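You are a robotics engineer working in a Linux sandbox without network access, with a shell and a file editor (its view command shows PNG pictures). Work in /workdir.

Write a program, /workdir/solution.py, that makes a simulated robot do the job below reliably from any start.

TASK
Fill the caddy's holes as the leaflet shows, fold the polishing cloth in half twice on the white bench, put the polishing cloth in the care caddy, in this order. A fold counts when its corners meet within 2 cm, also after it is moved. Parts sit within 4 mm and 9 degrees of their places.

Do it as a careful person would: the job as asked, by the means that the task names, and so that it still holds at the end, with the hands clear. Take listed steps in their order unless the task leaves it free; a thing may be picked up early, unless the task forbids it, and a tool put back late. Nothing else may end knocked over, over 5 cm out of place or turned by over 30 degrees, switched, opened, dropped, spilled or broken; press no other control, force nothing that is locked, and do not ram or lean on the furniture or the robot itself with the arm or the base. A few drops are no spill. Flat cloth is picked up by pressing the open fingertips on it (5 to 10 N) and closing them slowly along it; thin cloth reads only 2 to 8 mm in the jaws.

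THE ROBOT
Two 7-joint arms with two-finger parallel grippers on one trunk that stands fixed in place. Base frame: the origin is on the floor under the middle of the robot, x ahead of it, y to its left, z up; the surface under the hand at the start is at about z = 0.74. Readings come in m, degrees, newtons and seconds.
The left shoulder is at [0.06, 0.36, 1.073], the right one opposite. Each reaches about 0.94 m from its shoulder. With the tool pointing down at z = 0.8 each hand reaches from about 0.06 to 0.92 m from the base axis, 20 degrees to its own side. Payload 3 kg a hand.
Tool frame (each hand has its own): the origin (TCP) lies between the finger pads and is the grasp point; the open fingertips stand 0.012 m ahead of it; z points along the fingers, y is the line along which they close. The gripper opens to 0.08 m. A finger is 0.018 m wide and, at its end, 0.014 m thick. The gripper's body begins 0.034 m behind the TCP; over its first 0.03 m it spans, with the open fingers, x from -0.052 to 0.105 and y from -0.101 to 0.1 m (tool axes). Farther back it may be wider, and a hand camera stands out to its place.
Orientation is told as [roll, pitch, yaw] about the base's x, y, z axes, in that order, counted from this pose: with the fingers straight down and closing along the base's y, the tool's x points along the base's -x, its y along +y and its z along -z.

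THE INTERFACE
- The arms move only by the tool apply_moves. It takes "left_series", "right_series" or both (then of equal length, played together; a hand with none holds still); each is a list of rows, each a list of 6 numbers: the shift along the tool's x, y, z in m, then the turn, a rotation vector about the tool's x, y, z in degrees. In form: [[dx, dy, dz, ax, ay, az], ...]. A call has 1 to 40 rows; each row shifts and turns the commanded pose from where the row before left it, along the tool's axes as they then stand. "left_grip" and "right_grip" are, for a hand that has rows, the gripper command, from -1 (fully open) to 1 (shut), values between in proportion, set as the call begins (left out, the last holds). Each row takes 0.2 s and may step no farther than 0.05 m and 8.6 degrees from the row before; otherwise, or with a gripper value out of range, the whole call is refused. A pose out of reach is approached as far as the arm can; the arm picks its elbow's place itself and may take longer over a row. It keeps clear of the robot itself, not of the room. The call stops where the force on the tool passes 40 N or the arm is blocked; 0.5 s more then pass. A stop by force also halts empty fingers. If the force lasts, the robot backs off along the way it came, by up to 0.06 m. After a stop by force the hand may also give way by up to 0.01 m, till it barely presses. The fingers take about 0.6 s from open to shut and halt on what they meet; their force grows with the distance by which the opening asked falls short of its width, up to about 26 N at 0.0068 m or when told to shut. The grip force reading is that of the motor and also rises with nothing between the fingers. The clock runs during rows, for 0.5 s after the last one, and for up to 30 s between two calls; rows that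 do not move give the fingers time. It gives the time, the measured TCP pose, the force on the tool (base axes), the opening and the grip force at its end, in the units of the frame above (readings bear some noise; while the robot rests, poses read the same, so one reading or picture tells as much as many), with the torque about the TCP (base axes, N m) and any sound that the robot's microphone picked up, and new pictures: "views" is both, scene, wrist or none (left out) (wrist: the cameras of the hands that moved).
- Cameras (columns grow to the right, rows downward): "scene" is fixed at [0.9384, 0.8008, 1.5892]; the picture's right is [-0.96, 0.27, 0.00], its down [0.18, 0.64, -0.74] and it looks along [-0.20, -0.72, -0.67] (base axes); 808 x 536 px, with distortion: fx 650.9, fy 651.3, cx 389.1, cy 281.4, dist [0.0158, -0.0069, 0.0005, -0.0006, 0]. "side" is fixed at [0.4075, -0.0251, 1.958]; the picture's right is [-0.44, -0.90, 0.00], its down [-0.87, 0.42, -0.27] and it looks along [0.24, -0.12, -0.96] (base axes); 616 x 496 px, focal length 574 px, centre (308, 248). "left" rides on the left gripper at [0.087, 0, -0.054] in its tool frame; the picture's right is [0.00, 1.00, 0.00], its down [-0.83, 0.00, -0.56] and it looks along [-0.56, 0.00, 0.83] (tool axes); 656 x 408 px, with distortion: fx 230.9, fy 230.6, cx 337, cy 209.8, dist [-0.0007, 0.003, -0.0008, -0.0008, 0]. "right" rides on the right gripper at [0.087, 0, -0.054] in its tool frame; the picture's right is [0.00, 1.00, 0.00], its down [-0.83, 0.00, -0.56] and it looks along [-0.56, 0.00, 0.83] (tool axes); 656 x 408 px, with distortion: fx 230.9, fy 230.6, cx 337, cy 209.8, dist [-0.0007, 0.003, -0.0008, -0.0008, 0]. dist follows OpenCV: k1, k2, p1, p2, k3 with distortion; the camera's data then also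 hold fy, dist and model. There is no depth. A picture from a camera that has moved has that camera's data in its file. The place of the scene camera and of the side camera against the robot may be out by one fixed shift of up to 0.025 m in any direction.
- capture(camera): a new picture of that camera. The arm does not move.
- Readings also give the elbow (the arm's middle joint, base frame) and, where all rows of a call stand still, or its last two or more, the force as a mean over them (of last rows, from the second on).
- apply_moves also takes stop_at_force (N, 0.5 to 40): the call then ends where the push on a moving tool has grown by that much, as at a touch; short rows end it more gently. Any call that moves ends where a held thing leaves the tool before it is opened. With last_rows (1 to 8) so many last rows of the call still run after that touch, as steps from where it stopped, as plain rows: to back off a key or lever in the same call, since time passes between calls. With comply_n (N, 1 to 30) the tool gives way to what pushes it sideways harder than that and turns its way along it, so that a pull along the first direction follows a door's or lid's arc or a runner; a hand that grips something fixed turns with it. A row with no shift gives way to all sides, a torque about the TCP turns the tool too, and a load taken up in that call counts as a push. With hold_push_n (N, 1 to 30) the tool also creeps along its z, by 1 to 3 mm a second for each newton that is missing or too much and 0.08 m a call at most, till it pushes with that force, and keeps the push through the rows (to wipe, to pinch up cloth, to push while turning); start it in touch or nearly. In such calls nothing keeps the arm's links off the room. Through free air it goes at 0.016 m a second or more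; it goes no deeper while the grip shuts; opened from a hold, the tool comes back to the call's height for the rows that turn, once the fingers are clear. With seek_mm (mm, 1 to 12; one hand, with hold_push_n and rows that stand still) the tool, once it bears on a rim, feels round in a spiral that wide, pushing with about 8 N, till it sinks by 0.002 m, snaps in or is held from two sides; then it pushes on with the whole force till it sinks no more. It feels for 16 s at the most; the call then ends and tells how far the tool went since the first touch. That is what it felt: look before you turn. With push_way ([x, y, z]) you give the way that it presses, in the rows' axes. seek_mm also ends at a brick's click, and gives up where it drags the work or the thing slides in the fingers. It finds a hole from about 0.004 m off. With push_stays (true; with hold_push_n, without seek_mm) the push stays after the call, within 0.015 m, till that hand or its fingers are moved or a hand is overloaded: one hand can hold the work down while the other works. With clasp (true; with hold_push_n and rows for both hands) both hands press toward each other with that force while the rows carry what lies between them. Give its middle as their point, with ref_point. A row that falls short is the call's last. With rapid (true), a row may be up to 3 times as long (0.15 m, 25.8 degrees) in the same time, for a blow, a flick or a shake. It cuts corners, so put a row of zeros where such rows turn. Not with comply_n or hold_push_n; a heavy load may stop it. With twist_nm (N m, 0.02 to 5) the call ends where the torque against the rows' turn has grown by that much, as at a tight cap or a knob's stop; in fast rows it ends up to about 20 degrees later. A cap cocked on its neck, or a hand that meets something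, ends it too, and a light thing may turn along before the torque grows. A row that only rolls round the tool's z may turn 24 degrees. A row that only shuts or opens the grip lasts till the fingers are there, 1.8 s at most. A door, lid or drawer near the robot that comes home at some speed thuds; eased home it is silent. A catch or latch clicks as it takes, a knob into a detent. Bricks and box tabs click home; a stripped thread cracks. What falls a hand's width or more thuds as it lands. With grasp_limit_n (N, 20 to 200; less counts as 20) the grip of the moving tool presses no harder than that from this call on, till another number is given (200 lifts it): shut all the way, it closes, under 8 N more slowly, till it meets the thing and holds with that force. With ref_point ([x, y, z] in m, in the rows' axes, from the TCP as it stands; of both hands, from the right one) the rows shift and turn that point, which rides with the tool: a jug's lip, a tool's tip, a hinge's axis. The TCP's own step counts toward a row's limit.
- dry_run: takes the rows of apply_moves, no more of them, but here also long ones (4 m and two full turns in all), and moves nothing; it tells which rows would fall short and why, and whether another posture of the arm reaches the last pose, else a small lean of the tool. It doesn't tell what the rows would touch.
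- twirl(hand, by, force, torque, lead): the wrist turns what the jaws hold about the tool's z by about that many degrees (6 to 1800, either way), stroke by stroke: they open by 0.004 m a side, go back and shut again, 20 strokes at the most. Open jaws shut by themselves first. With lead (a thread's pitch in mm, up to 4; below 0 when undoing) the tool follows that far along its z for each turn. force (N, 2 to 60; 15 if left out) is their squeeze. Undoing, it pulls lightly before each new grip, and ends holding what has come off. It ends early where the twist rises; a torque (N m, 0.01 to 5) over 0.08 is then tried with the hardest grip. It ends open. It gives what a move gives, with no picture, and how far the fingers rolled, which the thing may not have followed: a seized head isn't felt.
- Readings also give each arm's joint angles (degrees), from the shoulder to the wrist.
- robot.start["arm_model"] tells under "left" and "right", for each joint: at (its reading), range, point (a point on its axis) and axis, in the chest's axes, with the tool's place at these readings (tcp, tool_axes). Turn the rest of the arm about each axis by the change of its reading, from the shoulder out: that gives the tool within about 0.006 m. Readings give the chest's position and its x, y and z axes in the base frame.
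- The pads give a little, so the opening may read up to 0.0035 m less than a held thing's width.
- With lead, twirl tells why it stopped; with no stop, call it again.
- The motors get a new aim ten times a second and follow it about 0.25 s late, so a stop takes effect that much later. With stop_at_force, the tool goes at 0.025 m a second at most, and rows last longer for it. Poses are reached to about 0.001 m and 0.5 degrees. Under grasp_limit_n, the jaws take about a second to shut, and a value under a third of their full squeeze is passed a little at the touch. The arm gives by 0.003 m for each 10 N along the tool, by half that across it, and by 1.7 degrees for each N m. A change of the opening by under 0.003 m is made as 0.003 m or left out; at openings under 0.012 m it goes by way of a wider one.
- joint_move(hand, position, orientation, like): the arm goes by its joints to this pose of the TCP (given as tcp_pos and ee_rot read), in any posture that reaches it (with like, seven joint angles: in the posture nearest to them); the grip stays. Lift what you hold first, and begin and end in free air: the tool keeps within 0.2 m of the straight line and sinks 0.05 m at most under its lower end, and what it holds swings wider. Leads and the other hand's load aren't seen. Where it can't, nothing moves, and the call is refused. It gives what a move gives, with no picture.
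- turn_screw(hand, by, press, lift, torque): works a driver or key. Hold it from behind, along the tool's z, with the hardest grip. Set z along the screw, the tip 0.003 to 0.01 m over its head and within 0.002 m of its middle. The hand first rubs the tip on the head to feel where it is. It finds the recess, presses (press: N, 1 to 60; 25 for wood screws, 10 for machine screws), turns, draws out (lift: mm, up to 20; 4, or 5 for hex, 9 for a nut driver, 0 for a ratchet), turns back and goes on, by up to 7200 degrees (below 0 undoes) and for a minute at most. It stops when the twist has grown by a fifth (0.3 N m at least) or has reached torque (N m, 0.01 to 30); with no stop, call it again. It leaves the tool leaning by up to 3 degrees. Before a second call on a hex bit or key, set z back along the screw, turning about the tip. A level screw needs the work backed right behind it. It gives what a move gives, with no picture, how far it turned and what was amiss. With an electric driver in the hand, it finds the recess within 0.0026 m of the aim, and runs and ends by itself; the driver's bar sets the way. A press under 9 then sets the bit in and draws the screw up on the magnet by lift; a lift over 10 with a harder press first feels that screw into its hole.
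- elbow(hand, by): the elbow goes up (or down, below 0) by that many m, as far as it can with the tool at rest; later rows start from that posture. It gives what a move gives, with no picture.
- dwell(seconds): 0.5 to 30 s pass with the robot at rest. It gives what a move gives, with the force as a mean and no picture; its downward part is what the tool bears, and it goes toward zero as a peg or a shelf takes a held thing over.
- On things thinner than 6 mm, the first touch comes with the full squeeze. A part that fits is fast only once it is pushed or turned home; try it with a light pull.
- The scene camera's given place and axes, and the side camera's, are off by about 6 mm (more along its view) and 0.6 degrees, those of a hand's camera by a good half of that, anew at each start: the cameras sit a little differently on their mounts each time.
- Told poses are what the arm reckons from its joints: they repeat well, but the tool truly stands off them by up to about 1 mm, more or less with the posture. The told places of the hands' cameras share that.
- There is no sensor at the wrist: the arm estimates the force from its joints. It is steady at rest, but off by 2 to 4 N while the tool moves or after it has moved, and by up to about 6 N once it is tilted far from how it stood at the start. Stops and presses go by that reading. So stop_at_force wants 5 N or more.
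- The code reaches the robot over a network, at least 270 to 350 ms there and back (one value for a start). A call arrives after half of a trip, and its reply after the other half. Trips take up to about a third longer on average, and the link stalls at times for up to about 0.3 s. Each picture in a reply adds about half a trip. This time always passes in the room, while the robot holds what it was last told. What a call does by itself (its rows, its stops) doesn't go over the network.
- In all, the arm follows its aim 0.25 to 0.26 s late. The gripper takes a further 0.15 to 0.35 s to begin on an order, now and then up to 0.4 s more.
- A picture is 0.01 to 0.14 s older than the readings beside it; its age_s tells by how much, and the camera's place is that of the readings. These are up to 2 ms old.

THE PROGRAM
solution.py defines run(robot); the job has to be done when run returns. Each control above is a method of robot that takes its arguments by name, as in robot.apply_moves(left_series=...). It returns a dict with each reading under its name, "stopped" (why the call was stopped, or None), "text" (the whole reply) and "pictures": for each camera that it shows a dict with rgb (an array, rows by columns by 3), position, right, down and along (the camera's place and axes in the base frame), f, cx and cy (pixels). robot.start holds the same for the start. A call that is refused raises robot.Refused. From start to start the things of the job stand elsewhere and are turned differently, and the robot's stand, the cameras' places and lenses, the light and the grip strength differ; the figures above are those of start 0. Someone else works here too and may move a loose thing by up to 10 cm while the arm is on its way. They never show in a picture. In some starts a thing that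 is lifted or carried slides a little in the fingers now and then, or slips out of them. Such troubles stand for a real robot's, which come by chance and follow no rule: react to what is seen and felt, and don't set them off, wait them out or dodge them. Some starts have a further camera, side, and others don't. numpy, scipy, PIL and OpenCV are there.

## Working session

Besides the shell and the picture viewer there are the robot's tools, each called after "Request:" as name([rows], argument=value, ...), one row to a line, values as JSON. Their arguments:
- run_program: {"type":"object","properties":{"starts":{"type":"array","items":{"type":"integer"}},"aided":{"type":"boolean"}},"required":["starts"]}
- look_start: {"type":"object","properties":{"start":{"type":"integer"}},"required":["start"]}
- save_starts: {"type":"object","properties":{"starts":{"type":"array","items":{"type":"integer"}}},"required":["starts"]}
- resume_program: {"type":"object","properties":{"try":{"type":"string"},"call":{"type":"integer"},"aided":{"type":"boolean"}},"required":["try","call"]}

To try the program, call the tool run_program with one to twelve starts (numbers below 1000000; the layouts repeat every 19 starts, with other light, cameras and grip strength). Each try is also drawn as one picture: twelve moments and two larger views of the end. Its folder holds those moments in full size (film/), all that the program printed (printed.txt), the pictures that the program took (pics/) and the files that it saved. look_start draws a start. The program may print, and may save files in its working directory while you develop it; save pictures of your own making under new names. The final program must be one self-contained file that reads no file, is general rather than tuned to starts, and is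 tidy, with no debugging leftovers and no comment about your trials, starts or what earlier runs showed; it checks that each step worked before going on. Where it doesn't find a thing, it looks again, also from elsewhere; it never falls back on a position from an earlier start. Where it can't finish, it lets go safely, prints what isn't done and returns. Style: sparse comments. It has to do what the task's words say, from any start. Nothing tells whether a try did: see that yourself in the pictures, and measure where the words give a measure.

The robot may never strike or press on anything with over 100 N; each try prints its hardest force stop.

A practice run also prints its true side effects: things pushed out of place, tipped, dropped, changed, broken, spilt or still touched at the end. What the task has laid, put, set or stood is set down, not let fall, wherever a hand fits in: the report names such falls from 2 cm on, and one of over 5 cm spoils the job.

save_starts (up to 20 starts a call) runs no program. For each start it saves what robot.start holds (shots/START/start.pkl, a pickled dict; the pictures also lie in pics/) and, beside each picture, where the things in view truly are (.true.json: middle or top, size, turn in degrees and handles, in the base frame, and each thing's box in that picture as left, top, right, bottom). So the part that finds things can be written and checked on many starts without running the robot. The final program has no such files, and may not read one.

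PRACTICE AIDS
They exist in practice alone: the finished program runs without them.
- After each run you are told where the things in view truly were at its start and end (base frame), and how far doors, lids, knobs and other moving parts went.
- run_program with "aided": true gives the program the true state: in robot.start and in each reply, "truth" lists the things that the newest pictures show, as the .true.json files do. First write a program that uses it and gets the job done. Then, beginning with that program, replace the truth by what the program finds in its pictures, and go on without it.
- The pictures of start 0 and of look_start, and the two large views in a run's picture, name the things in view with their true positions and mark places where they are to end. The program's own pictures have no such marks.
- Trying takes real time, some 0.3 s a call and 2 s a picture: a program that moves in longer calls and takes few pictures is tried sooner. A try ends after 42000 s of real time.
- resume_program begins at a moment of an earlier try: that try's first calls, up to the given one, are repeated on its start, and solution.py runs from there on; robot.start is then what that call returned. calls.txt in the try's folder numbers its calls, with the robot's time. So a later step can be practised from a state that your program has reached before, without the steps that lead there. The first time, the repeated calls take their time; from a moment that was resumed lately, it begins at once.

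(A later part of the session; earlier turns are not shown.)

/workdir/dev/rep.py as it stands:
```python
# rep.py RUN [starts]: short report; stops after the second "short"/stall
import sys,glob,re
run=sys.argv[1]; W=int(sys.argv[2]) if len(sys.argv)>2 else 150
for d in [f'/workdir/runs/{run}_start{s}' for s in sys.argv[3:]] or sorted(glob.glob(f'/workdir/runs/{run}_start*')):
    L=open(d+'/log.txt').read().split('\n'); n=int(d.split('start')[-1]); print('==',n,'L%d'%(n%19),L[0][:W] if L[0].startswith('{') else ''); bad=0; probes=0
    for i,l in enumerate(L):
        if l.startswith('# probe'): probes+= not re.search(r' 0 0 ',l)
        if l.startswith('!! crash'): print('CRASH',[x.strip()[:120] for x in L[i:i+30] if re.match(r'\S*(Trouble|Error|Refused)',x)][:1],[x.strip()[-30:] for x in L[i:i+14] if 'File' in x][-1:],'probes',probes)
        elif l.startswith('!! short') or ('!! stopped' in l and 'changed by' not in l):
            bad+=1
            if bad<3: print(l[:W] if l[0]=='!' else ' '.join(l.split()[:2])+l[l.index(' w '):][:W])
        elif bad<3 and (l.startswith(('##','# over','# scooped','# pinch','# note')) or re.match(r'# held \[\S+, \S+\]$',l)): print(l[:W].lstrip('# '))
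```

Request:
run_program(starts=[1330,1331,1333,1335,1336,1338,1340,1342,1343,1345,1346,1348], aided=true)

```text
start 1330: the program ran to its end; ended at 568 s after 210 calls; force stops 0; side effects: none; picture: runs/030_start1330/film.png
truly, at the start (base frame, m): care caddy middle [0.638, -0.278, 0.758], turned -7.0 degrees; polish bottle middle [0.828, -0.116, 0.798], turned 39.0 degrees; oil bottle middle [0.828, -0.026, 0.791], turned 158.0 degrees; yellow wax crayon middle [0.697, -0.075, 0.776], turned 56.0 degrees; touch-up marker middle [0.55, -0.072, 0.794], turned -99.0 degrees; red wax crayon middle [0.752, -0.045, 0.776], turned -83.0 degrees; stencil brush middle [0.633, -0.085, 0.797], turned -99.0 degrees; polishing cloth middle [0.68, 0.175, 0.74], its own corners [[0.505, 0.311, 0.741], [0.543, 0.012, 0.741], [0.845, 0.044, 0.741], [0.807, 0.343, 0.741]], 100% lying open; white bench top [0.81, -0.015, 0.74], turned -90.0 degrees; care caddy top [0.635, -0.307, 0.746], turned -7.0 degrees; marker holder middle [0.571, -0.075, 0.75], turned -99.0 degrees
truly, at the end (base frame, m): care caddy middle [0.638, -0.278, 0.758], turned -7.0 degrees; polish bottle middle [0.552, -0.165, 0.806], turned 33.0 degrees; oil bottle middle [0.606, -0.17, 0.799], turned -86.0 degrees; yellow wax crayon middle [0.759, -0.189, 0.784], turned 87.0 degrees; touch-up marker middle [0.648, -0.175, 0.796], turned -53.0 degrees; red wax crayon middle [0.72, -0.183, 0.784], turned 108.0 degrees; stencil brush middle [0.685, -0.18, 0.799], turned -177.0 degrees; polishing cloth middle [0.657, -0.32, 0.757], its own corners [[0.573, -0.242, 0.747], [0.567, -0.249, 0.748], [0.584, -0.251, 0.749], [0.721, -0.258, 0.747]], 23% lying open; white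 bench top [0.81, -0.015, 0.74], turned -90.0 degrees; care caddy top [0.635, -0.307, 0.746], turned -7.0 degrees

start 1331: the program ran to its end; ended at 661 s after 266 calls; force stops 0; side effects: none; picture: runs/030_start1331/film.png
truly, at the start (base frame, m): care caddy middle [0.578, -0.295, 0.758], turned -93.0 degrees; polish bottle middle [0.764, -0.227, 0.798], turned 81.0 degrees; oil bottle middle [0.773, -0.065, 0.791], turned -161.0 degrees; yellow wax crayon middle [0.415, -0.097, 0.776], turned 7.0 degrees; touch-up marker middle [0.584, -0.1, 0.794], turned -78.0 degrees; red wax crayon middle [0.666, -0.023, 0.776], turned 59.0 degrees; stencil brush middle [0.666, -0.082, 0.797], turned -78.0 degrees; polishing cloth middle [0.609, 0.206, 0.74], its own corners [[0.468, 0.377, 0.741], [0.439, 0.077, 0.741], [0.741, 0.042, 0.741], [0.769, 0.342, 0.741]], 100% lying open; white bench top [0.71, -0.015, 0.74], turned -90.0 degrees; care caddy top [0.548, -0.294, 0.746], turned -93.0 degrees; marker holder middle [0.604, -0.096, 0.75], turned -78.0 degrees; care kit leaflet middle [0.934, -0.019, 0.873], turned -94.0 degrees
truly, at the end (base frame, m): care caddy middle [0.578, -0.295, 0.758], turned -93.0 degrees; polish bottle middle [0.686, -0.202, 0.806], turned 55.0 degrees; oil bottle middle [0.683, -0.256, 0.799], turned -130.0 degrees; yellow wax crayon middle [0.675, -0.408, 0.784], turned -15.0 degrees; touch-up marker middle [0.681, -0.297, 0.796], turned -48.0 degrees; red wax crayon middle [0.677, -0.37, 0.784], turned 39.0 degrees; stencil brush middle [0.679, -0.336, 0.799], turned -151.0 degrees; polishing cloth middle [0.551, -0.293, 0.749], its own corners [[0.484, -0.375, 0.747], [0.479, -0.365, 0.749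], [0.487, -0.364, 0.75], [0.485, -0.361, 0.747]], 27% lying open; white bench top [0.71, -0.015, 0.74], turned -90.0 degrees; care caddy top [0.549, -0.294, 0.746], turned -93.0 degrees; leg foot middle [0.75, 0.62, 0.773], turned -90.0 degrees; leg foot middle [0.75, 0.71, 0.773], turned -90.0 degrees

start 1333: the program ran to its end; ended at 444 s after 158 calls; force stops 0; side effects: none; picture: runs/030_start1333/film.png
truly, at the start (base frame, m): care caddy middle [0.673, -0.27, 0.758], turned -90.0 degrees; polish bottle middle [0.735, -0.087, 0.798], turned 60.0 degrees; oil bottle middle [0.805, -0.095, 0.791], turned 52.0 degrees; yellow wax crayon middle [0.765, 0.021, 0.776], turned -28.0 degrees; touch-up marker middle [0.569, -0.063, 0.794], turned -78.0 degrees; red wax crayon middle [0.45, 0.027, 0.776], turned -152.0 degrees; stencil brush middle [0.652, -0.046, 0.797], turned -78.0 degrees; polishing cloth middle [0.628, 0.252, 0.74], its own corners [[0.484, 0.421, 0.741], [0.461, 0.119, 0.741], [0.763, 0.09, 0.741], [0.786, 0.391, 0.741]], 100% lying open; white bench top [0.76, 0.035, 0.74], turned -90.0 degrees; care caddy top [0.643, -0.27, 0.746], turned -90.0 degrees; marker holder middle [0.59, -0.059, 0.75], turned -78.0 degrees
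truly, at the end (base frame, m): care caddy middle [0.673, -0.27, 0.758], turned -90.0 degrees; polish bottle middle [0.776, -0.17, 0.806], turned 33.0 degrees; oil bottle middle [0.774, -0.224, 0.799], turned 173.0 degrees; yellow wax crayon middle [0.777, -0.378, 0.784], turned -18.0 degrees; touch-up marker middle [0.776, -0.266, 0.796], turned -50.0 degrees; red wax crayon middle [0.777, -0.338, 0.784], turned -154.0 degrees; stencil brush middle [0.775, -0.302, 0.799], turned -50.0 degrees; polishing cloth middle [0.636, -0.272, 0.752], its own corners [[0.706, -0.186, 0.747], [0.704, -0.186, 0.748], [0.697, -0.188, 0.749], [0.685, -0.231, 0.746]], 24% lying open; white bench top [0.76, 0.035, 0.74], turned -90.0 degrees; care caddy top [0.643, -0.27, 0.746], turned -90.0 degrees

start 1335: the program ran to its end; ended at 438 s after 158 calls; force stops 0; side effects: none; picture: runs/030_start1335/film.png
truly, at the start (base frame, m): care caddy middle [0.618, -0.277, 0.758], turned -90.0 degrees; polish bottle middle [0.761, -0.083, 0.798], turned 133.0 degrees; oil bottle middle [0.808, -0.174, 0.791], turned 85.0 degrees; yellow wax crayon middle [0.691, -0.034, 0.776], turned 66.0 degrees; touch-up marker middle [0.55, -0.062, 0.794], turned -104.0 degrees; red wax crayon middle [0.674, 0.016, 0.777], turned 117.0 degrees; stencil brush middle [0.632, -0.082, 0.797], turned -104.0 degrees; polishing cloth middle [0.676, 0.149, 0.74], its own corners [[0.51, 0.296, 0.741], [0.529, -0.006, 0.741], [0.832, 0.007, 0.741], [0.814, 0.309, 0.741]], 100% lying open; white bench top [0.81, -0.015, 0.74], turned -90.0 degrees; care caddy top [0.588, -0.277, 0.746], turned -90.0 degrees; marker holder middle [0.57, -0.067, 0.75], turned -104.0 degrees
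truly, at the end (base frame, m): care caddy middle [0.618, -0.277, 0.758], turned -90.0 degrees; polish bottle middle [0.721, -0.176, 0.806], turned 107.0 degrees; oil bottle middle [0.72, -0.231, 0.799], turned 122.0 degrees; yellow wax crayon middle [0.722, -0.384, 0.784], turned 88.0 degrees; touch-up marker middle [0.72, -0.273, 0.796], turned -129.0 degrees; red wax crayon middle [0.721, -0.347, 0.784], turned -122.0 degrees; stencil brush middle [0.721, -0.309, 0.799], turned -96.0 degrees; polishing cloth middle [0.59, -0.282, 0.749], its own corners [[0.521, -0.361, 0.748], [0.522, -0.355, 0.749], [0.529, -0.354, 0.75], [0.525, -0.352, 0.747]], 26% lying open; white bench top [0.81, -0.015, 0.74], turned -90.0 degrees; care caddy top [0.588, -0.277, 0.746], turned -90.0 degrees

start 1336: the program ran to its end; ended at 454 s after 164 calls; force stops 0; side effects: none; picture: runs/030_start1336/film.png
truly, at the start (base frame, m): care caddy middle [0.621, -0.385, 0.758], turned -177.0 degrees; polish bottle middle [0.683, -0.169, 0.798], turned 58.0 degrees; oil bottle middle [0.779, -0.141, 0.791], turned 28.0 degrees; yellow wax crayon middle [0.446, -0.258, 0.776], turned -115.0 degrees; touch-up marker middle [0.495, -0.168, 0.794], turned -100.0 degrees; red wax crayon middle [0.795, -0.281, 0.776], turned 128.0 degrees; stencil brush middle [0.578, -0.182, 0.797], turned -100.0 degrees; polishing cloth middle [0.634, 0.094, 0.74], its own corners [[0.47, 0.243, 0.741], [0.485, -0.059, 0.741], [0.789, -0.049, 0.741], [0.773, 0.252, 0.741]], 100% lying open; white bench top [0.76, -0.115, 0.74], turned -90.0 degrees; care caddy top [0.62, -0.356, 0.746], turned -177.0 degrees; marker holder middle [0.516, -0.171, 0.75], turned -100.0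 degrees
truly, at the end (base frame, m): care caddy middle [0.621, -0.385, 0.758], turned -177.0 degrees; polish bottle middle [0.726, -0.482, 0.806], turned 28.0 degrees; oil bottle middle [0.671, -0.486, 0.799], turned 50.0 degrees; yellow wax crayon middle [0.519, -0.492, 0.784], turned -86.0 degrees; touch-up marker middle [0.63, -0.487, 0.796], turned -75.0 degrees; red wax crayon middle [0.556, -0.491, 0.784], turned 137.0 degrees; stencil brush middle [0.593, -0.489, 0.799], turned -73.0 degrees; polishing cloth middle [0.625, -0.357, 0.749], its own corners [[0.532, -0.302, 0.747], [0.542, -0.297, 0.749], [0.547, -0.302, 0.75], [0.546, -0.301, 0.747]], 27% lying open; white bench top [0.76, -0.115, 0.74], turned -90.0 degrees; care caddy top [0.62, -0.356, 0.746], turned -177.0 degrees; leg foot middle [0.8, 0.52, 0.773], turned -90.0 degrees; leg foot middle [0.8, 0.61, 0.773], turned -90.0 degrees; leg tube middle [0.75, 0.692, 0.784], turned -90.0 degrees; marker holder middle [0.516, -0.171, 0.75], turned -100.0 degrees

start 1338: the program ran to its end; ended at 454 s after 155 calls; force stops 0; side effects: none; picture: runs/030_start1338/film.png
truly, at the start (base frame, m): care caddy middle [0.611, -0.185, 0.758], turned -104.0 degrees; polish bottle middle [0.784, 0.058, 0.798], turned -114.0 degrees; oil bottle middle [0.702, 0.076, 0.791], turned -169.0 degrees; yellow wax crayon middle [0.445, 0.161, 0.776], turned 165.0 degrees; touch-up marker middle [0.566, 0.012, 0.794], turned -86.0 degrees; red wax crayon middle [0.518, 0.066, 0.776], turned 115.0 degrees; stencil brush middle [0.649, 0.017, 0.797], turned -86.0 degrees; polishing cloth middle [0.645, 0.283, 0.74], its own corners [[0.485, 0.436, 0.741], [0.492, 0.134, 0.741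], [0.796, 0.136, 0.741], [0.788, 0.438, 0.741]], 100% lying open; white bench top [0.76, 0.085, 0.74], turned -90.0 degrees; care caddy top [0.582, -0.178, 0.746], turned -104.0 degrees; marker holder middle [0.587, 0.013, 0.75], turned -86.0 degrees; care kit leaflet middle [0.956, 0.075, 0.873], turned -99.0 degrees
truly, at the end (base frame, m): care caddy middle [0.611, -0.185, 0.758], turned -104.0 degrees; polish bottle middle [0.733, -0.114, 0.806], turned -144.0 degrees; oil bottle middle [0.721, -0.167, 0.799], turned 163.0 degrees; yellow wax crayon middle [0.686, -0.314, 0.784], turned -176.0 degrees; touch-up marker middle [0.711, -0.205, 0.796], turned -58.0 degrees; red wax crayon middle [0.694, -0.277, 0.784], turned 89.0 degrees; stencil brush middle [0.703, -0.241, 0.799], turned -68.0 degrees; polishing cloth middle [0.584, -0.172, 0.749], its own corners [[0.504, -0.244, 0.748], [0.5, -0.231, 0.749], [0.505, -0.229, 0.75], [0.512, -0.235, 0.747]], 27% lying open; white bench top [0.76, 0.085, 0.74], turned -90.0 degrees; care caddy top [0.582, -0.178, 0.746], turned -104.0 degrees

start 1340: the program ran to its end; ended at 444 s after 154 calls; force stops 0; side effects: none; picture: runs/030_start1340/film.png
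truly, at the start (base frame, m): care caddy middle [0.532, -0.333, 0.758], turned -84.0 degrees; polish bottle middle [0.748, -0.243, 0.798], turned -166.0 degrees; oil bottle middle [0.597, -0.123, 0.791], turned 7.0 degrees; yellow wax crayon middle [0.667, -0.088, 0.776], turned -113.0 degrees; touch-up marker middle [0.444, -0.118, 0.794], turned -108.0 degrees; red wax crayon middle [0.746, -0.127, 0.776], turned -141.0 degrees; stencil brush middle [0.524, -0.144, 0.797], turned -108.0 degrees; polishing cloth middle [0.576, 0.099, 0.74], its own corners [[0.41, 0.246, 0.741], [0.429, -0.056, 0.741], [0.732, -0.043, 0.741], [0.713, 0.259, 0.741]], 100% lying open; white bench top [0.71, -0.065, 0.74], turned -90.0 degrees; care caddy top [0.503, -0.337, 0.746], turned -84.0 degrees; marker holder middle [0.464, -0.124, 0.75], turned -108.0 degrees
truly, at the end (base frame, m): care caddy middle [0.532, -0.333, 0.758], turned -84.0 degrees; polish bottle middle [0.624, -0.224, 0.806], turned 169.0 degrees; oil bottle middle [0.629, -0.278, 0.799], turned -18.0 degrees; yellow wax crayon middle [0.647, -0.428, 0.784], turned -52.0 degrees; touch-up marker middle [0.635, -0.32, 0.796], turned -126.0 degrees; red wax crayon middle [0.643, -0.391, 0.784], turned 7.0 degrees; stencil brush middle [0.638, -0.357, 0.799], turned -112.0 degrees; polishing cloth middle [0.495, -0.333, 0.75], its own corners [[0.55, -0.246, 0.748], [0.562, -0.252, 0.747], [0.554, -0.258, 0.749], [0.547, -0.256, 0.747]], 28% lying open; white bench top [0.71, -0.065, 0.74], turned -90.0 degrees; care caddy top [0.503, -0.337, 0.746], turned -84.0 degrees; leg foot middle [0.75, 0.57, 0.773], turned -90.0 degrees; leg foot middle [0.75, 0.66, 0.773], turned -90.0 degrees; leg tube middle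 [0.7, 0.742, 0.784], turned -90.0 degrees

start 1342: the program ran to its end; ended at 480 s after 161 calls; force stops 0; side effects: none; picture: runs/030_start1342/film.png
truly, at the start (base frame, m): care caddy middle [0.47, -0.315, 0.758], turned -92.0 degrees; polish bottle middle [0.659, -0.123, 0.798], turned 7.0 degrees; oil bottle middle [0.596, -0.125, 0.791], turned -52.0 degrees; yellow wax crayon middle [0.331, -0.103, 0.776], turned 123.0 degrees; touch-up marker middle [0.438, -0.139, 0.794], turned -86.0 degrees; red wax crayon middle [0.39, -0.075, 0.776], turned -10.0 degrees; stencil brush middle [0.522, -0.133, 0.797], turned -86.0 degrees; polishing cloth middle [0.502, 0.105, 0.74], its own corners [[0.347, 0.263, 0.741], [0.344, -0.039, 0.741], [0.648, -0.047, 0.741], [0.65, 0.255, 0.741]], 100% lying open; white bench top [0.66, -0.065, 0.74], turned -90.0 degrees; care caddy top [0.441, -0.314, 0.746], turned -92.0 degrees; marker holder middle [0.459, -0.137, 0.75], turned -86.0 degrees
truly, at the end (base frame, m): care caddy middle [0.47, -0.315, 0.758], turned -92.0 degrees; polish bottle middle [0.575, -0.219, 0.806], turned -23.0 degrees; oil bottle middle [0.574, -0.273, 0.799], turned -27.0 degrees; yellow wax crayon middle [0.567, -0.426, 0.784], turned 72.0 degrees; touch-up marker middle [0.573, -0.317, 0.796], turned -53.0 degrees; red wax crayon middle [0.569, -0.388, 0.784], turned -64.0 degrees; stencil brush middle [0.57, -0.351, 0.799], turned -79.0 degrees; polishing cloth middle [0.449, 0.158, 0.743], its own corners [[0.557, 0.249, 0.741], [0.456, 0.236, 0.742], [0.445, 0.235, 0.743], [0.555, 0.234, 0.741]], 35% lying open; white bench top [0.66, -0.065, 0.74], turned -90.0 degrees; care caddy top [0.441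, -0.313, 0.746], turned -92.0 degrees; marker holder middle [0.459, -0.137, 0.75], turned -86.0 degrees
Stopped: the second fold did not come out even. Not done: put the cloth in the caddy.

start 1343: the program ran to its end; ended at 601 s after 214 calls; force stops 0; side effects: none; picture: runs/030_start1343/film.png
truly, at the start (base frame, m): care caddy middle [0.63, -0.242, 0.758], turned -93.0 degrees; polish bottle middle [0.787, -0.046, 0.798], turned -41.0 degrees; oil bottle middle [0.858, -0.123, 0.791], turned -174.0 degrees; yellow wax crayon middle [0.681, 0.02, 0.776], turned -178.0 degrees; touch-up marker middle [0.619, -0.036, 0.794], turned -99.0 degrees; red wax crayon middle [0.511, -0.043, 0.776], turned 3.0 degrees; stencil brush middle [0.702, -0.049, 0.797], turned -99.0 degrees; polishing cloth middle [0.669, 0.25, 0.74], its own corners [[0.543, 0.432, 0.741], [0.489, 0.135, 0.741], [0.787, 0.075, 0.741], [0.84, 0.372, 0.741]], 100% lying open; white bench top [0.81, 0.035, 0.74], turned -90.0 degrees; care caddy top [0.601, -0.24, 0.746], turned -93.0 degrees; marker holder middle [0.64, -0.04, 0.75], turned -99.0 degrees
truly, at the end (base frame, m): care caddy middle [0.63, -0.242, 0.758], turned -93.0 degrees; polish bottle middle [0.738, -0.147, 0.806], turned 59.0 degrees; oil bottle middle [0.736, -0.202, 0.799], turned -142.0 degrees; yellow wax crayon middle [0.728, -0.354, 0.784], turned -149.0 degrees; touch-up marker middle [0.733, -0.243, 0.796], turned -69.0 degrees; red wax crayon middle [0.73, -0.317, 0.784], turned -18.0 degrees; stencil brush middle [0.731, -0.279, 0.799], turned -77.0 degrees; polishing cloth middle [0.602, -0.239, 0.749], its own corners [[0.533, -0.321, 0.747], [0.532, -0.312, 0.749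], [0.537, -0.31, 0.75], [0.542, -0.312, 0.747]], 27% lying open; white bench top [0.81, 0.035, 0.74], turned -90.0 degrees; care caddy top [0.601, -0.24, 0.746], turned -93.0 degrees

start 1345: the program ran to its end; ended at 417 s after 150 calls; force stops 0; side effects: none; picture: runs/030_start1345/film.png
truly, at the start (base frame, m): care caddy middle [0.543, -0.198, 0.758], turned -91.0 degrees; polish bottle middle [0.727, -0.121, 0.798], turned 41.0 degrees; oil bottle middle [0.698, 0.069, 0.791], turned -158.0 degrees; yellow wax crayon middle [0.565, 0.069, 0.776], turned 110.0 degrees; touch-up marker middle [0.552, -0.02, 0.794], turned -94.0 degrees; red wax crayon middle [0.462, 0.052, 0.776], turned 53.0 degrees; stencil brush middle [0.636, -0.026, 0.797], turned -94.0 degrees; polishing cloth middle [0.576, 0.249, 0.74], its own corners [[0.41, 0.396, 0.741], [0.429, 0.094, 0.741], [0.732, 0.107, 0.741], [0.714, 0.409, 0.741]], 100% lying open; white bench top [0.71, 0.085, 0.74], turned -90.0 degrees; care caddy top [0.513, -0.198, 0.746], turned -91.0 degrees; marker holder middle [0.573, -0.022, 0.75], turned -94.0 degrees; care kit leaflet middle [0.899, 0.011, 0.873], turned -89.0 degrees
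truly, at the end (base frame, m): care caddy middle [0.543, -0.198, 0.758], turned -91.0 degrees; polish bottle middle [0.647, -0.101, 0.806], turned 14.0 degrees; oil bottle middle [0.647, -0.154, 0.799], turned -103.0 degrees; yellow wax crayon middle [0.642, -0.306, 0.784], turned 135.0 degrees; touch-up marker middle [0.645, -0.196, 0.796], turned -22.0 degrees; red wax crayon middle [0.645, -0.269, 0.784], turned 6.0 degrees; stencil brush middle [0.645, -0.235, 0.799], turned 118.0 degrees; polishing cloth middle [0.512, -0.195, 0.749], its own corners [[0.448, -0.28, 0.747], [0.444, -0.271, 0.749], [0.45, -0.269, 0.75], [0.449, -0.266, 0.747]], 27% lying open; white bench top [0.71, 0.085, 0.74], turned -90.0 degrees; care caddy top [0.513, -0.198, 0.746], turned -91.0 degrees

start 1346: the program ran to its end; ended at 473 s after 160 calls; force stops 0; side effects: none; picture: runs/030_start1346/film.png
truly, at the start (base frame, m): care caddy middle [0.69, -0.203, 0.758], turned 99.0 degrees; polish bottle middle [0.804, 0.055, 0.798], turned 53.0 degrees; oil bottle middle [0.88, 0.03, 0.791], turned -42.0 degrees; yellow wax crayon middle [0.777, -0.018, 0.776], turned 133.0 degrees; touch-up marker middle [0.6, 0.017, 0.794], turned -75.0 degrees; red wax crayon middle [0.738, 0.076, 0.776], turned 124.0 degrees; stencil brush middle [0.682, 0.038, 0.797], turned -75.0 degrees; polishing cloth middle [0.726, 0.249, 0.74], its own corners [[0.56, 0.396, 0.741], [0.579, 0.094, 0.741], [0.882, 0.107, 0.741], [0.864, 0.409, 0.741]], 100% lying open; white bench top [0.86, 0.085, 0.74], turned -90.0 degrees; care caddy top [0.719, -0.199, 0.746], turned 99.0 degrees; marker holder middle [0.621, 0.022, 0.75], turned -75.0 degrees
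truly, at the end (base frame, m): care caddy middle [0.689, -0.203, 0.758], turned 99.0 degrees; polish bottle middle [0.602, -0.315, 0.806], turned 68.0 degrees; oil bottle middle [0.594, -0.263, 0.799], turned -157.0 degrees; yellow wax crayon middle [0.571, -0.113, 0.784], turned 3.0 degrees; touch-up marker middle [0.589, -0.219, 0.796], turned -115.0 degrees; red wax crayon middle [0.577, -0.15, 0.784], turned 53.0 degrees; stencil brush middle [0.583, -0.184, 0.799], turned -80.0 degrees; polishing cloth middle [0.713, -0.196, 0.749], its own corners [[0.776, -0.107, 0.748], [0.776, -0.116, 0.749], [0.77, -0.117, 0.75], [0.77, -0.117, 0.747]], 27% lying open; white bench top [0.86, 0.085, 0.74], turned -90.0 degrees; care caddy top [0.719, -0.198, 0.746], turned 99.0 degrees

start 1348: the program ran to its end; ended at 441 s after 158 calls; force stops 0; side effects: none; picture: runs/030_start1348/film.png
truly, at the start (base frame, m): care caddy middle [0.736, -0.353, 0.758], turned -176.0 degrees; polish bottle middle [0.884, -0.129, 0.798], turned 94.0 degrees; oil bottle middle [0.794, -0.152, 0.791], turned 64.0 degrees; yellow wax crayon middle [0.565, -0.243, 0.776], turned -90.0 degrees; touch-up marker middle [0.623, -0.159, 0.794], turned -91.0 degrees; red wax crayon middle [0.591, -0.109, 0.776], turned 42.0 degrees; stencil brush middle [0.707, -0.161, 0.797], turned -91.0 degrees; polishing cloth middle [0.751, 0.087, 0.74], its own corners [[0.582, 0.23, 0.741], [0.607, -0.071, 0.741], [0.91, -0.051, 0.741], [0.885, 0.25, 0.741]], 100% lying open; white bench top [0.86, -0.115, 0.74], turned -90.0 degrees; care caddy top [0.734, -0.324, 0.746], turned -176.0 degrees; marker holder middle [0.644, -0.159, 0.75], turned -91.0 degrees
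truly, at the end (base frame, m): care caddy middle [0.736, -0.353, 0.758], turned -176.0 degrees; polish bottle middle [0.844, -0.448, 0.806], turned 42.0 degrees; oil bottle middle [0.788, -0.451, 0.799], turned 92.0 degrees; yellow wax crayon middle [0.635, -0.464, 0.784], turned -72.0 degrees; touch-up marker middle [0.746, -0.454, 0.796], turned -109.0 degrees; red wax crayon middle [0.675, -0.46, 0.784], turned 98.0 degrees; stencil brush middle [0.711, -0.458, 0.799], turned -69.0 degrees; polishing cloth middle [0.73, -0.329, 0.749], its own corners [[0.644, -0.262, 0.747], [0.655, -0.26, 0.749], [0.656, -0.266, 0.75], [0.654, -0.27, 0.747]], 27% lying open; white bench top [0.86, -0.115, 0.74], turned -90.0 degrees; care caddy top [0.734, -0.324, 0.746], turned -176.0 degrees
```

```bash
cd /workdir && python dev/rep.py 030 170 1330 1333 1342; for s in 1331 1335 1336 1338 1340 1343 1345 1346 1348; do python dev/rep.py 030 170 $s | grep -E '^(==|strip|square|END|CRASH|pinch|note|!!)' ; done
```

```text
== 1330 L0 {}
flat [[0,-1],[-2,-2],[2,-2],[1,-1]]
held [2.1, 2.1]
strip near [[1,2,-1],[-7,-9,-7]] far [[0,1,-1],[-11,-8,-1]] over [14,22] seen [[-15,-150],[298,-151],[304,1]] 142
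over [20.0, 20.0] skew -0.0 edge err 0.4
scooped [2.2, 2.2]
scooped [[282,25,-1],[5,17,22],[3,5,25],[284,8,-1]] 0.772 0.49 D 282
lifted 0.000 [[2,2,-1],[-172,-16,147],[-172,-28,151],[5,-15,-1]] 0.898 0.32 D 234
landed [[9,0,2],[-26,1,27],[-26,-12,31],[11,-17,-1]] 0.78 0.26 D 50
!! short loose [([0.5, -1.0, 0.6], 0), ([-0.1, -1.2, -6.0], 0)]
square [[-2,17,0],[-10,20,2],[-9,6,2],[0,0,0]] 0.765 0.27 D 22
edge 25.6 skew 1.4 [[-22,46,-4],[-26,38,-1],[-11,38,0],[-5,47,-2]] 0.764 0.27 D 23
edge 19.9 skew 0.9 [[-16,47,-3],[-20,39,0],[-6,39,1],[1,48,-1]] 0.765 0.27 D 23
scooped [2.6]
edge 21.1 skew 1.2 [[-16,47,-2],[-21,40,0],[-5,40,1],[1,48,-1]] 0.765 0.28 D 23
scooped [2.6]
edge 21.1 skew -3.6 [[-15,46,-2],[-21,39,0],[-5,39,1],[0,46,-1]] 0.765 0.27 D 22
edge 25.9 skew -0.8 [[-20,49,-3],[-26,43,-1],[-10,42,1],[-5,49,-2]] 0.765 0.27 D 22
scooped [2.6]
edge 22.0 skew -3.7 [[-14,46,-2],[-20,38,0],[-4,38,2],[0,44,-1]] 0.765 0.27 D 21
scooped [2.6]
scooped4 [[1,46,11],[-3,36,20],[9,37,10],[8,44,-4]] 0.769 0.26 D 28
hung [[-6,-2,302],[-7,-11,314],[0,-13,300],[0,0,93]] 1.058 0.09 D 221
down [[-132,15,27],[-132,7,37],[-125,7,22],[0,0,6]] 0.79 0.21 D 136
END [-93.7, -97.1] [64.7, 74.8] 0 [[-148,16,6],[-154,9,7],[-137,7,8],[0,0,6]] 0.789 0.23 D 154
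clock 567.4
== 1333 L3 {}
flat [[-1,-2],[-2,0],[-1,-1],[0,-1]]
held [2.0, 2.0]
strip near [[2,1,-1],[-3,-6,-6]] far [[1,1,-1],[-7,-7,-1]] over [15,20] seen [[-13,-149],[299,-149],[305,2]] 162
over [18.0, 21.0] skew 0.1 edge err 0.0
scooped [2.3, 2.0]
scooped [[294,19,-1],[7,12,22],[6,5,22],[286,10,-1]] 0.772 0.5 D 289
lifted 0.000 [[2,3,-1],[-186,-14,147],[-186,-20,147],[1,-12,-1]] 0.897 0.34 D 240
landed [[5,2,-1],[-23,-4,28],[-23,-11,28],[3,-13,-1]] 0.776 0.26 D 42
square [[2,15,0],[1,12,1],[-5,9,2],[0,0,0]] 0.758 0.28 D 15
edge 20.9 skew -0.3 [[-23,49,-6],[-21,48,-4],[-18,42,-1],[-9,48,-3]] 0.758 0.27 D 14
scooped [3.1]
scooped4 [[-7,48,12],[2,47,24],[6,42,26],[0,48,-5]] 0.771 0.26 D 32
hung [[0,-51,304],[-6,-63,311],[-13,-71,311],[0,0,95]] 1.054 0.11 D 228
down [[24,17,32],[17,16,40],[11,2,39],[0,0,5]] 0.781 0.22 D 42
END [-86.7, -85.2] [66.5, 79.5] 0 [[21,45,6],[19,45,7],[12,43,8],[0,0,5]] 0.779 0.24 D 50
clock 444.3
== 1342 L12 {}
carry polish w 0.0 68.2 J [16, 30, 7, 106, -5, 44, 48] !! stopped in row 3 (right hand): the held thing left the tool; the commanded pose is now the measured one 
carry marker w 0.0 192.6 J [13, -1, -1, 152, 25, 28, -93] !! stopped in row 8 (right hand): the held thing left the tool; the commanded pose is now the measured one 
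flat [[-2,2],[0,1],[-1,1],[1,1]]
held [2.2, 1.8]
strip near [[3,1,-1],[-2,-6,-6]] far [[1,0,-1],[-11,-9,-1]] over [13,18] seen [[-12,-150],[300,-150],[305,3]] 242
over [18.0, 19.0] skew 0.3 edge err 0.8
scooped [2.2, 2.2]
scooped [[294,17,-1],[6,12,21],[6,6,21],[283,9,-1]] 0.772 0.51 D 289
lifted 0.000 [[0,1,-1],[-191,-7,146],[-191,-13,146],[-3,-14,-1]] 0.898 0.34 D 241
CRASH ['<run_path>.Trouble: the second fold did not come out even'] ['py", line 1453, in take_square'] probes 0
== 1331 L1 {}
strip near [[3,1,-1],[-2,-6,-6]] far [[2,0,-1],[-8,-9,-1]] over [14,19] seen [[-16,-152],[297,-153],[304,-2]] 128
square [[1,15,0],[3,8,2],[-3,6,3],[0,0,0]] 0.76 0.27 D 15
END [-81.3, -83.4] [77.7, 82.9] -180 [[-1,-14,6],[-6,-4,8],[2,-3,9],[0,0,6]] 0.767 0.27 D 14
== 1335 L5 {}
strip near [[1,2,-1],[-5,-7,-6]] far [[1,2,-1],[-8,-8,-1]] over [14,20] seen [[-15,-151],[299,-150],[303,1]] 156
square [[5,13,0],[3,9,1],[-2,4,3],[0,0,0]] 0.759 0.26 D 14
END [-79.0, -72.0] [76.0, 85.0] -180 [[-4,-9,7],[-3,-3,8],[4,-2,9],[0,0,6]] 0.764 0.26 D 11
== 1336 L6 {}
strip near [[2,-1,-1],[-4,-9,-6]] far [[0,-1,-1],[-10,-9,-1]] over [14,20] seen [[-11,-152],[301,-151],[305,1]] 95
square [[3,15,0],[5,8,2],[0,3,3],[0,0,0]] 0.759 0.27 D 15
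END [-85.8, -90.2] [81.1, 83.7] -180 [[-14,-1,6],[-4,4,8],[1,-1,9],[0,0,6]] 0.763 0.27 D 15
== 1338 L8 {}
strip near [[3,2,-1],[-2,-5,-6]] far [[1,1,-1],[-10,-8,-1]] over [11,16] seen [[-11,-149],[300,-149],[305,1]] 237
square [[7,9,1],[8,4,2],[6,0,3],[0,0,0]] 0.757 0.27 D 11
END [-85.3, -92.1] [85.7, 83.6] -180 [[-8,-9,7],[-12,4,8],[-7,6,9],[0,0,6]] 0.761 0.27 D 15
== 1340 L10 {}
strip near [[-1,0,-1],[-8,-12,-6]] far [[0,1,-1],[-11,-7,-1]] over [11,18] seen [[-14,-150],[297,-151],[301,0]] 106
square [[6,12,1],[16,5,0],[10,-5,2],[0,0,0]] 0.76 0.27 D 17
END [-89.5, -76.8] [74.1, 80.9] 0 [[3,10,7],[15,4,6],[7,-2,8],[0,0,6]] 0.764 0.28 D 16
== 1343 L13 {}
strip near [[3,0,-1],[-3,-7,-6]] far [[1,0,-1],[-9,-8,-1]] over [12,18] seen [[-13,-151],[300,-150],[304,0]] 178
square [[7,9,1],[6,4,2],[4,-1,3],[0,0,0]] 0.757 0.27 D 11
END [-83.7, -84.9] [80.9, 82.7] -180 [[-9,-9,6],[-10,0,8],[-5,2,9],[0,0,6]] 0.761 0.27 D 13
== 1345 L15 {}
strip near [[2,1,0],[-2,-6,-6]] far [[2,1,-1],[-9,-8,-1]] over [11,15] seen [[-13,-152],[300,-150],[303,1]] 198
square [[5,13,0],[5,8,2],[2,5,3],[0,0,0]] 0.76 0.27 D 14
END [-78.9, -84.8] [84.0, 81.8] -180 [[-1,-14,6],[-5,-5,8],[1,-3,9],[0,0,6]] 0.766 0.27 D 14
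== 1346 L16 {}
!! short hoist [([0.5, 0.0, -3.6], 0), ([0.0, -0.3, -5.8], 0)]
strip near [[2,1,0],[-3,-5,-6]] far [[2,2,-1],[-7,-6,-1]] over [12,17] seen [[-6,-145],[301,-149],[303,1]] 246
square [[8,7,1],[5,3,2],[2,0,3],[0,0,0]] 0.757 0.27 D 11
END [-84.4, -73.1] [69.4, 80.9] -180 [[6,10,7],[6,1,8],[0,0,9],[0,0,6]] 0.761 0.27 D 12
== 1348 L18 {}
!! short hoist [([0.1, 0.7, -5.0], 1), ([0.0, -0.2, -2.7], 1)]
strip near [[1,1,-1],[-6,-9,-6]] far [[1,0,-1],[-9,-8,-1]] over [12,19] seen [[-8,-148],[299,-149],[303,1]] 199
square [[8,9,1],[6,3,2],[3,0,3],[0,0,0]] 0.757 0.27 D 12
END [-84.3, -72.8] [67.1, 84.0] -180 [[-10,8,6],[1,10,8],[2,4,9],[0,0,6]] 0.759 0.27 D 13
```

```bash
cd /workdir; cat dev/pin2.py; grep -n -A30 'lifted' runs/030_start1342/log.txt | cut -c1-250 | head -40
```

```text
import sys,glob,re,pickle,numpy as np
rows={'l':[],'r':[]}
for run in sys.argv[1:]:
  for d in sorted(glob.glob(f'/workdir/runs/{run}_start*')):
    try: r=pickle.load(open(d+'/rec.pkl','rb'))
    except Exception: continue
    L=open(d+'/log.txt').read().split('\n')
    k=[i for i,l in enumerate(L) if re.match(r'# held \[\S+, \S+\]$',l)]; F=[x for x in r if x['tag']=='pinch']
    S=[l for l in L if l.startswith('## strip')]
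    if not k or not F or not S: continue
    C=np.array(F[0]['truth']['polishing cloth']['own_corners']); w=eval(L[k[0]][7:])
    n,f=(np.array(eval(x)) for x in re.findall(r'(\[\[.*?\]\])',S[0])[:2])
    for j,(h,a,b) in enumerate((('l',0,3),('r',1,2))):
        p=np.array(eval(re.findall(r'\[[^\]]*\]',[l for l in L[:k[0]] if l.startswith('  pinch '+h)][-3])[0]))
        u=C[b]-C[a]; u/=np.linalg.norm(u); m=(C[a]+C[b])/2; o=(p-m)@u; ins=abs(np.cross(u,p-m)[2])
        rows[h].append((round(o*1000,1),round(ins*1000),d[-3:],w[j],((f[1]-f[0]) if h=='l' else (n[1]-n[0]))[:2].tolist()))
for h in rows: print(h,' '.join(f'{o}/{i}:{e[0]},{e[1]}' for o,i,s,w,e in sorted(rows[h])))
231:## lifted 0.000 [[0,1,-1],[-191,-7,146],[-191,-13,146],[-3,-14,-1]] 0.898 0.34 D 241
232-  arc l [0.3824, 0.227, 0.884] [0.3, -5.0, -90.2] F [-1.4, 1.0, 0.7] w 0.0022 459.8 J [36, 13, -20, 135, -163, -33, 92]  
233-  arc r [0.393, 0.112, 0.8842] [0.4, -5.1, 90.2] F [-0.9, 0.5, -0.1] w 0.0022 459.8 J [-14, 53, 73, 120, -62, 55, 2]  
234-!! short arc [([-158.1, -2.8, 118.5], 0), ([-147.5, -1.7, 118.7], 0)]
235-  arc l [0.3824, 0.2269, 0.884] [0.3, -5.0, -90.2] F [-1.1, 0.7, 0.9] w 0.0022 460.9 J [36, 13, -20, 135, -163, -33, 92]  
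236-  arc r [0.3931, 0.1119, 0.8841] [0.3, -5.1, 90.2] F [-0.6, 0.1, -0.2] w 0.0022 460.9 J [-14, 53, 73, 120, -62, 55, 2]  
237-## landed [[0,1,-1],[-182,-7,144],[-182,-13,144],[-3,-14,-1]] 0.896 0.32 D 233
238-  loose l [0.3824, 0.2269, 0.884] [0.3, -5.0, -90.2] F [-1.0, 0.6, 1.0] w 0.0401 463.5 J [36, 13, -20, 135, -163, -33, 92]  
239-  loose r [0.3931, 0.1118, 0.8841] [0.4, -5.1, 90.2] F [-0.5, 0.0, -0.3] w 0.0402 463.5 J [-14, 53, 73, 120, -62, 55, 2]  
240-  loose l [0.3818, 0.2279, 0.8868] [0.6, -5.4, -90.2] F [-2.5, 0.7, -0.6] w 0.0401 464.6 J [36, 12, -20, 135, -163, -33, 91]  
241-  loose r [0.3931, 0.1117, 0.9015] [0.3, -5.1, 90.2] F [-0.7, 1.1, -0.9] w 0.0402 464.6 J [-15, 52, 75, 120, -60, 56, 1]  
242-!! short loose [([-0.6, 1.0, -137.2], 0), ([0.0, -0.1, -122.6], 0)]
243-  square l [0.3816, 0.2278, 0.8888] [0.6, -5.4, -90.2] F [-2.1, -0.4, -1.0] w 0.0401 465.6 J [36, 12, -21, 135, -163, -33, 91]  
244-!! short square [([-0.2, -0.1, -71.2], 0)]
245-  square l [0.3827, 0.2324, 0.8909] [1.2, -5.3, -89.5] F [-0.5, -0.1, -2.1] w 0.08 467.4 J [36, 11, -21, 136, -164, -33, 92]  
246-!! short square [([-117.3, -247.6, -169.1], 30)]
247-  square r [0.4225, 0.1362, 0.9174] [0.2, 2.8, 90.4] F [-1.0, 0.0, 1.8] w 0.08 469.5 J [-5, 52, 71, 106, -55, 68, -3]  
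248-!! short square [([-66.0, -54.5, -32.6], 17)]
249-  square r [0.422, 0.1362, 0.9171] [0.1, 2.8, 90.3] F [-1.0, -0.2, 1.3] w 0.08 471.1 J [-5, 52, 71, 106, -55, 68, -3]  
250-## square [[2,15,0],[-99,2,1],[-110,1,2],[0,0,0]] 0.755 0.35 D 113
251-!! crash Traceback (most recent call last):
252-  File "solution.py", line 1530, in run
253-    step()
254-    ~~~~^^
255-  File "solution.py", line 1476, in lay_in_tray
256-    tips, flap = self.take_square()
257-                 ~~~~~~~~~~~~~~~~^^
258-  File "solution.py", line 1453, in take_square
259-    raise Trouble("the second fold did not come out even")
260-<run_path>.Trouble: the second fold did not come out even
261-
```

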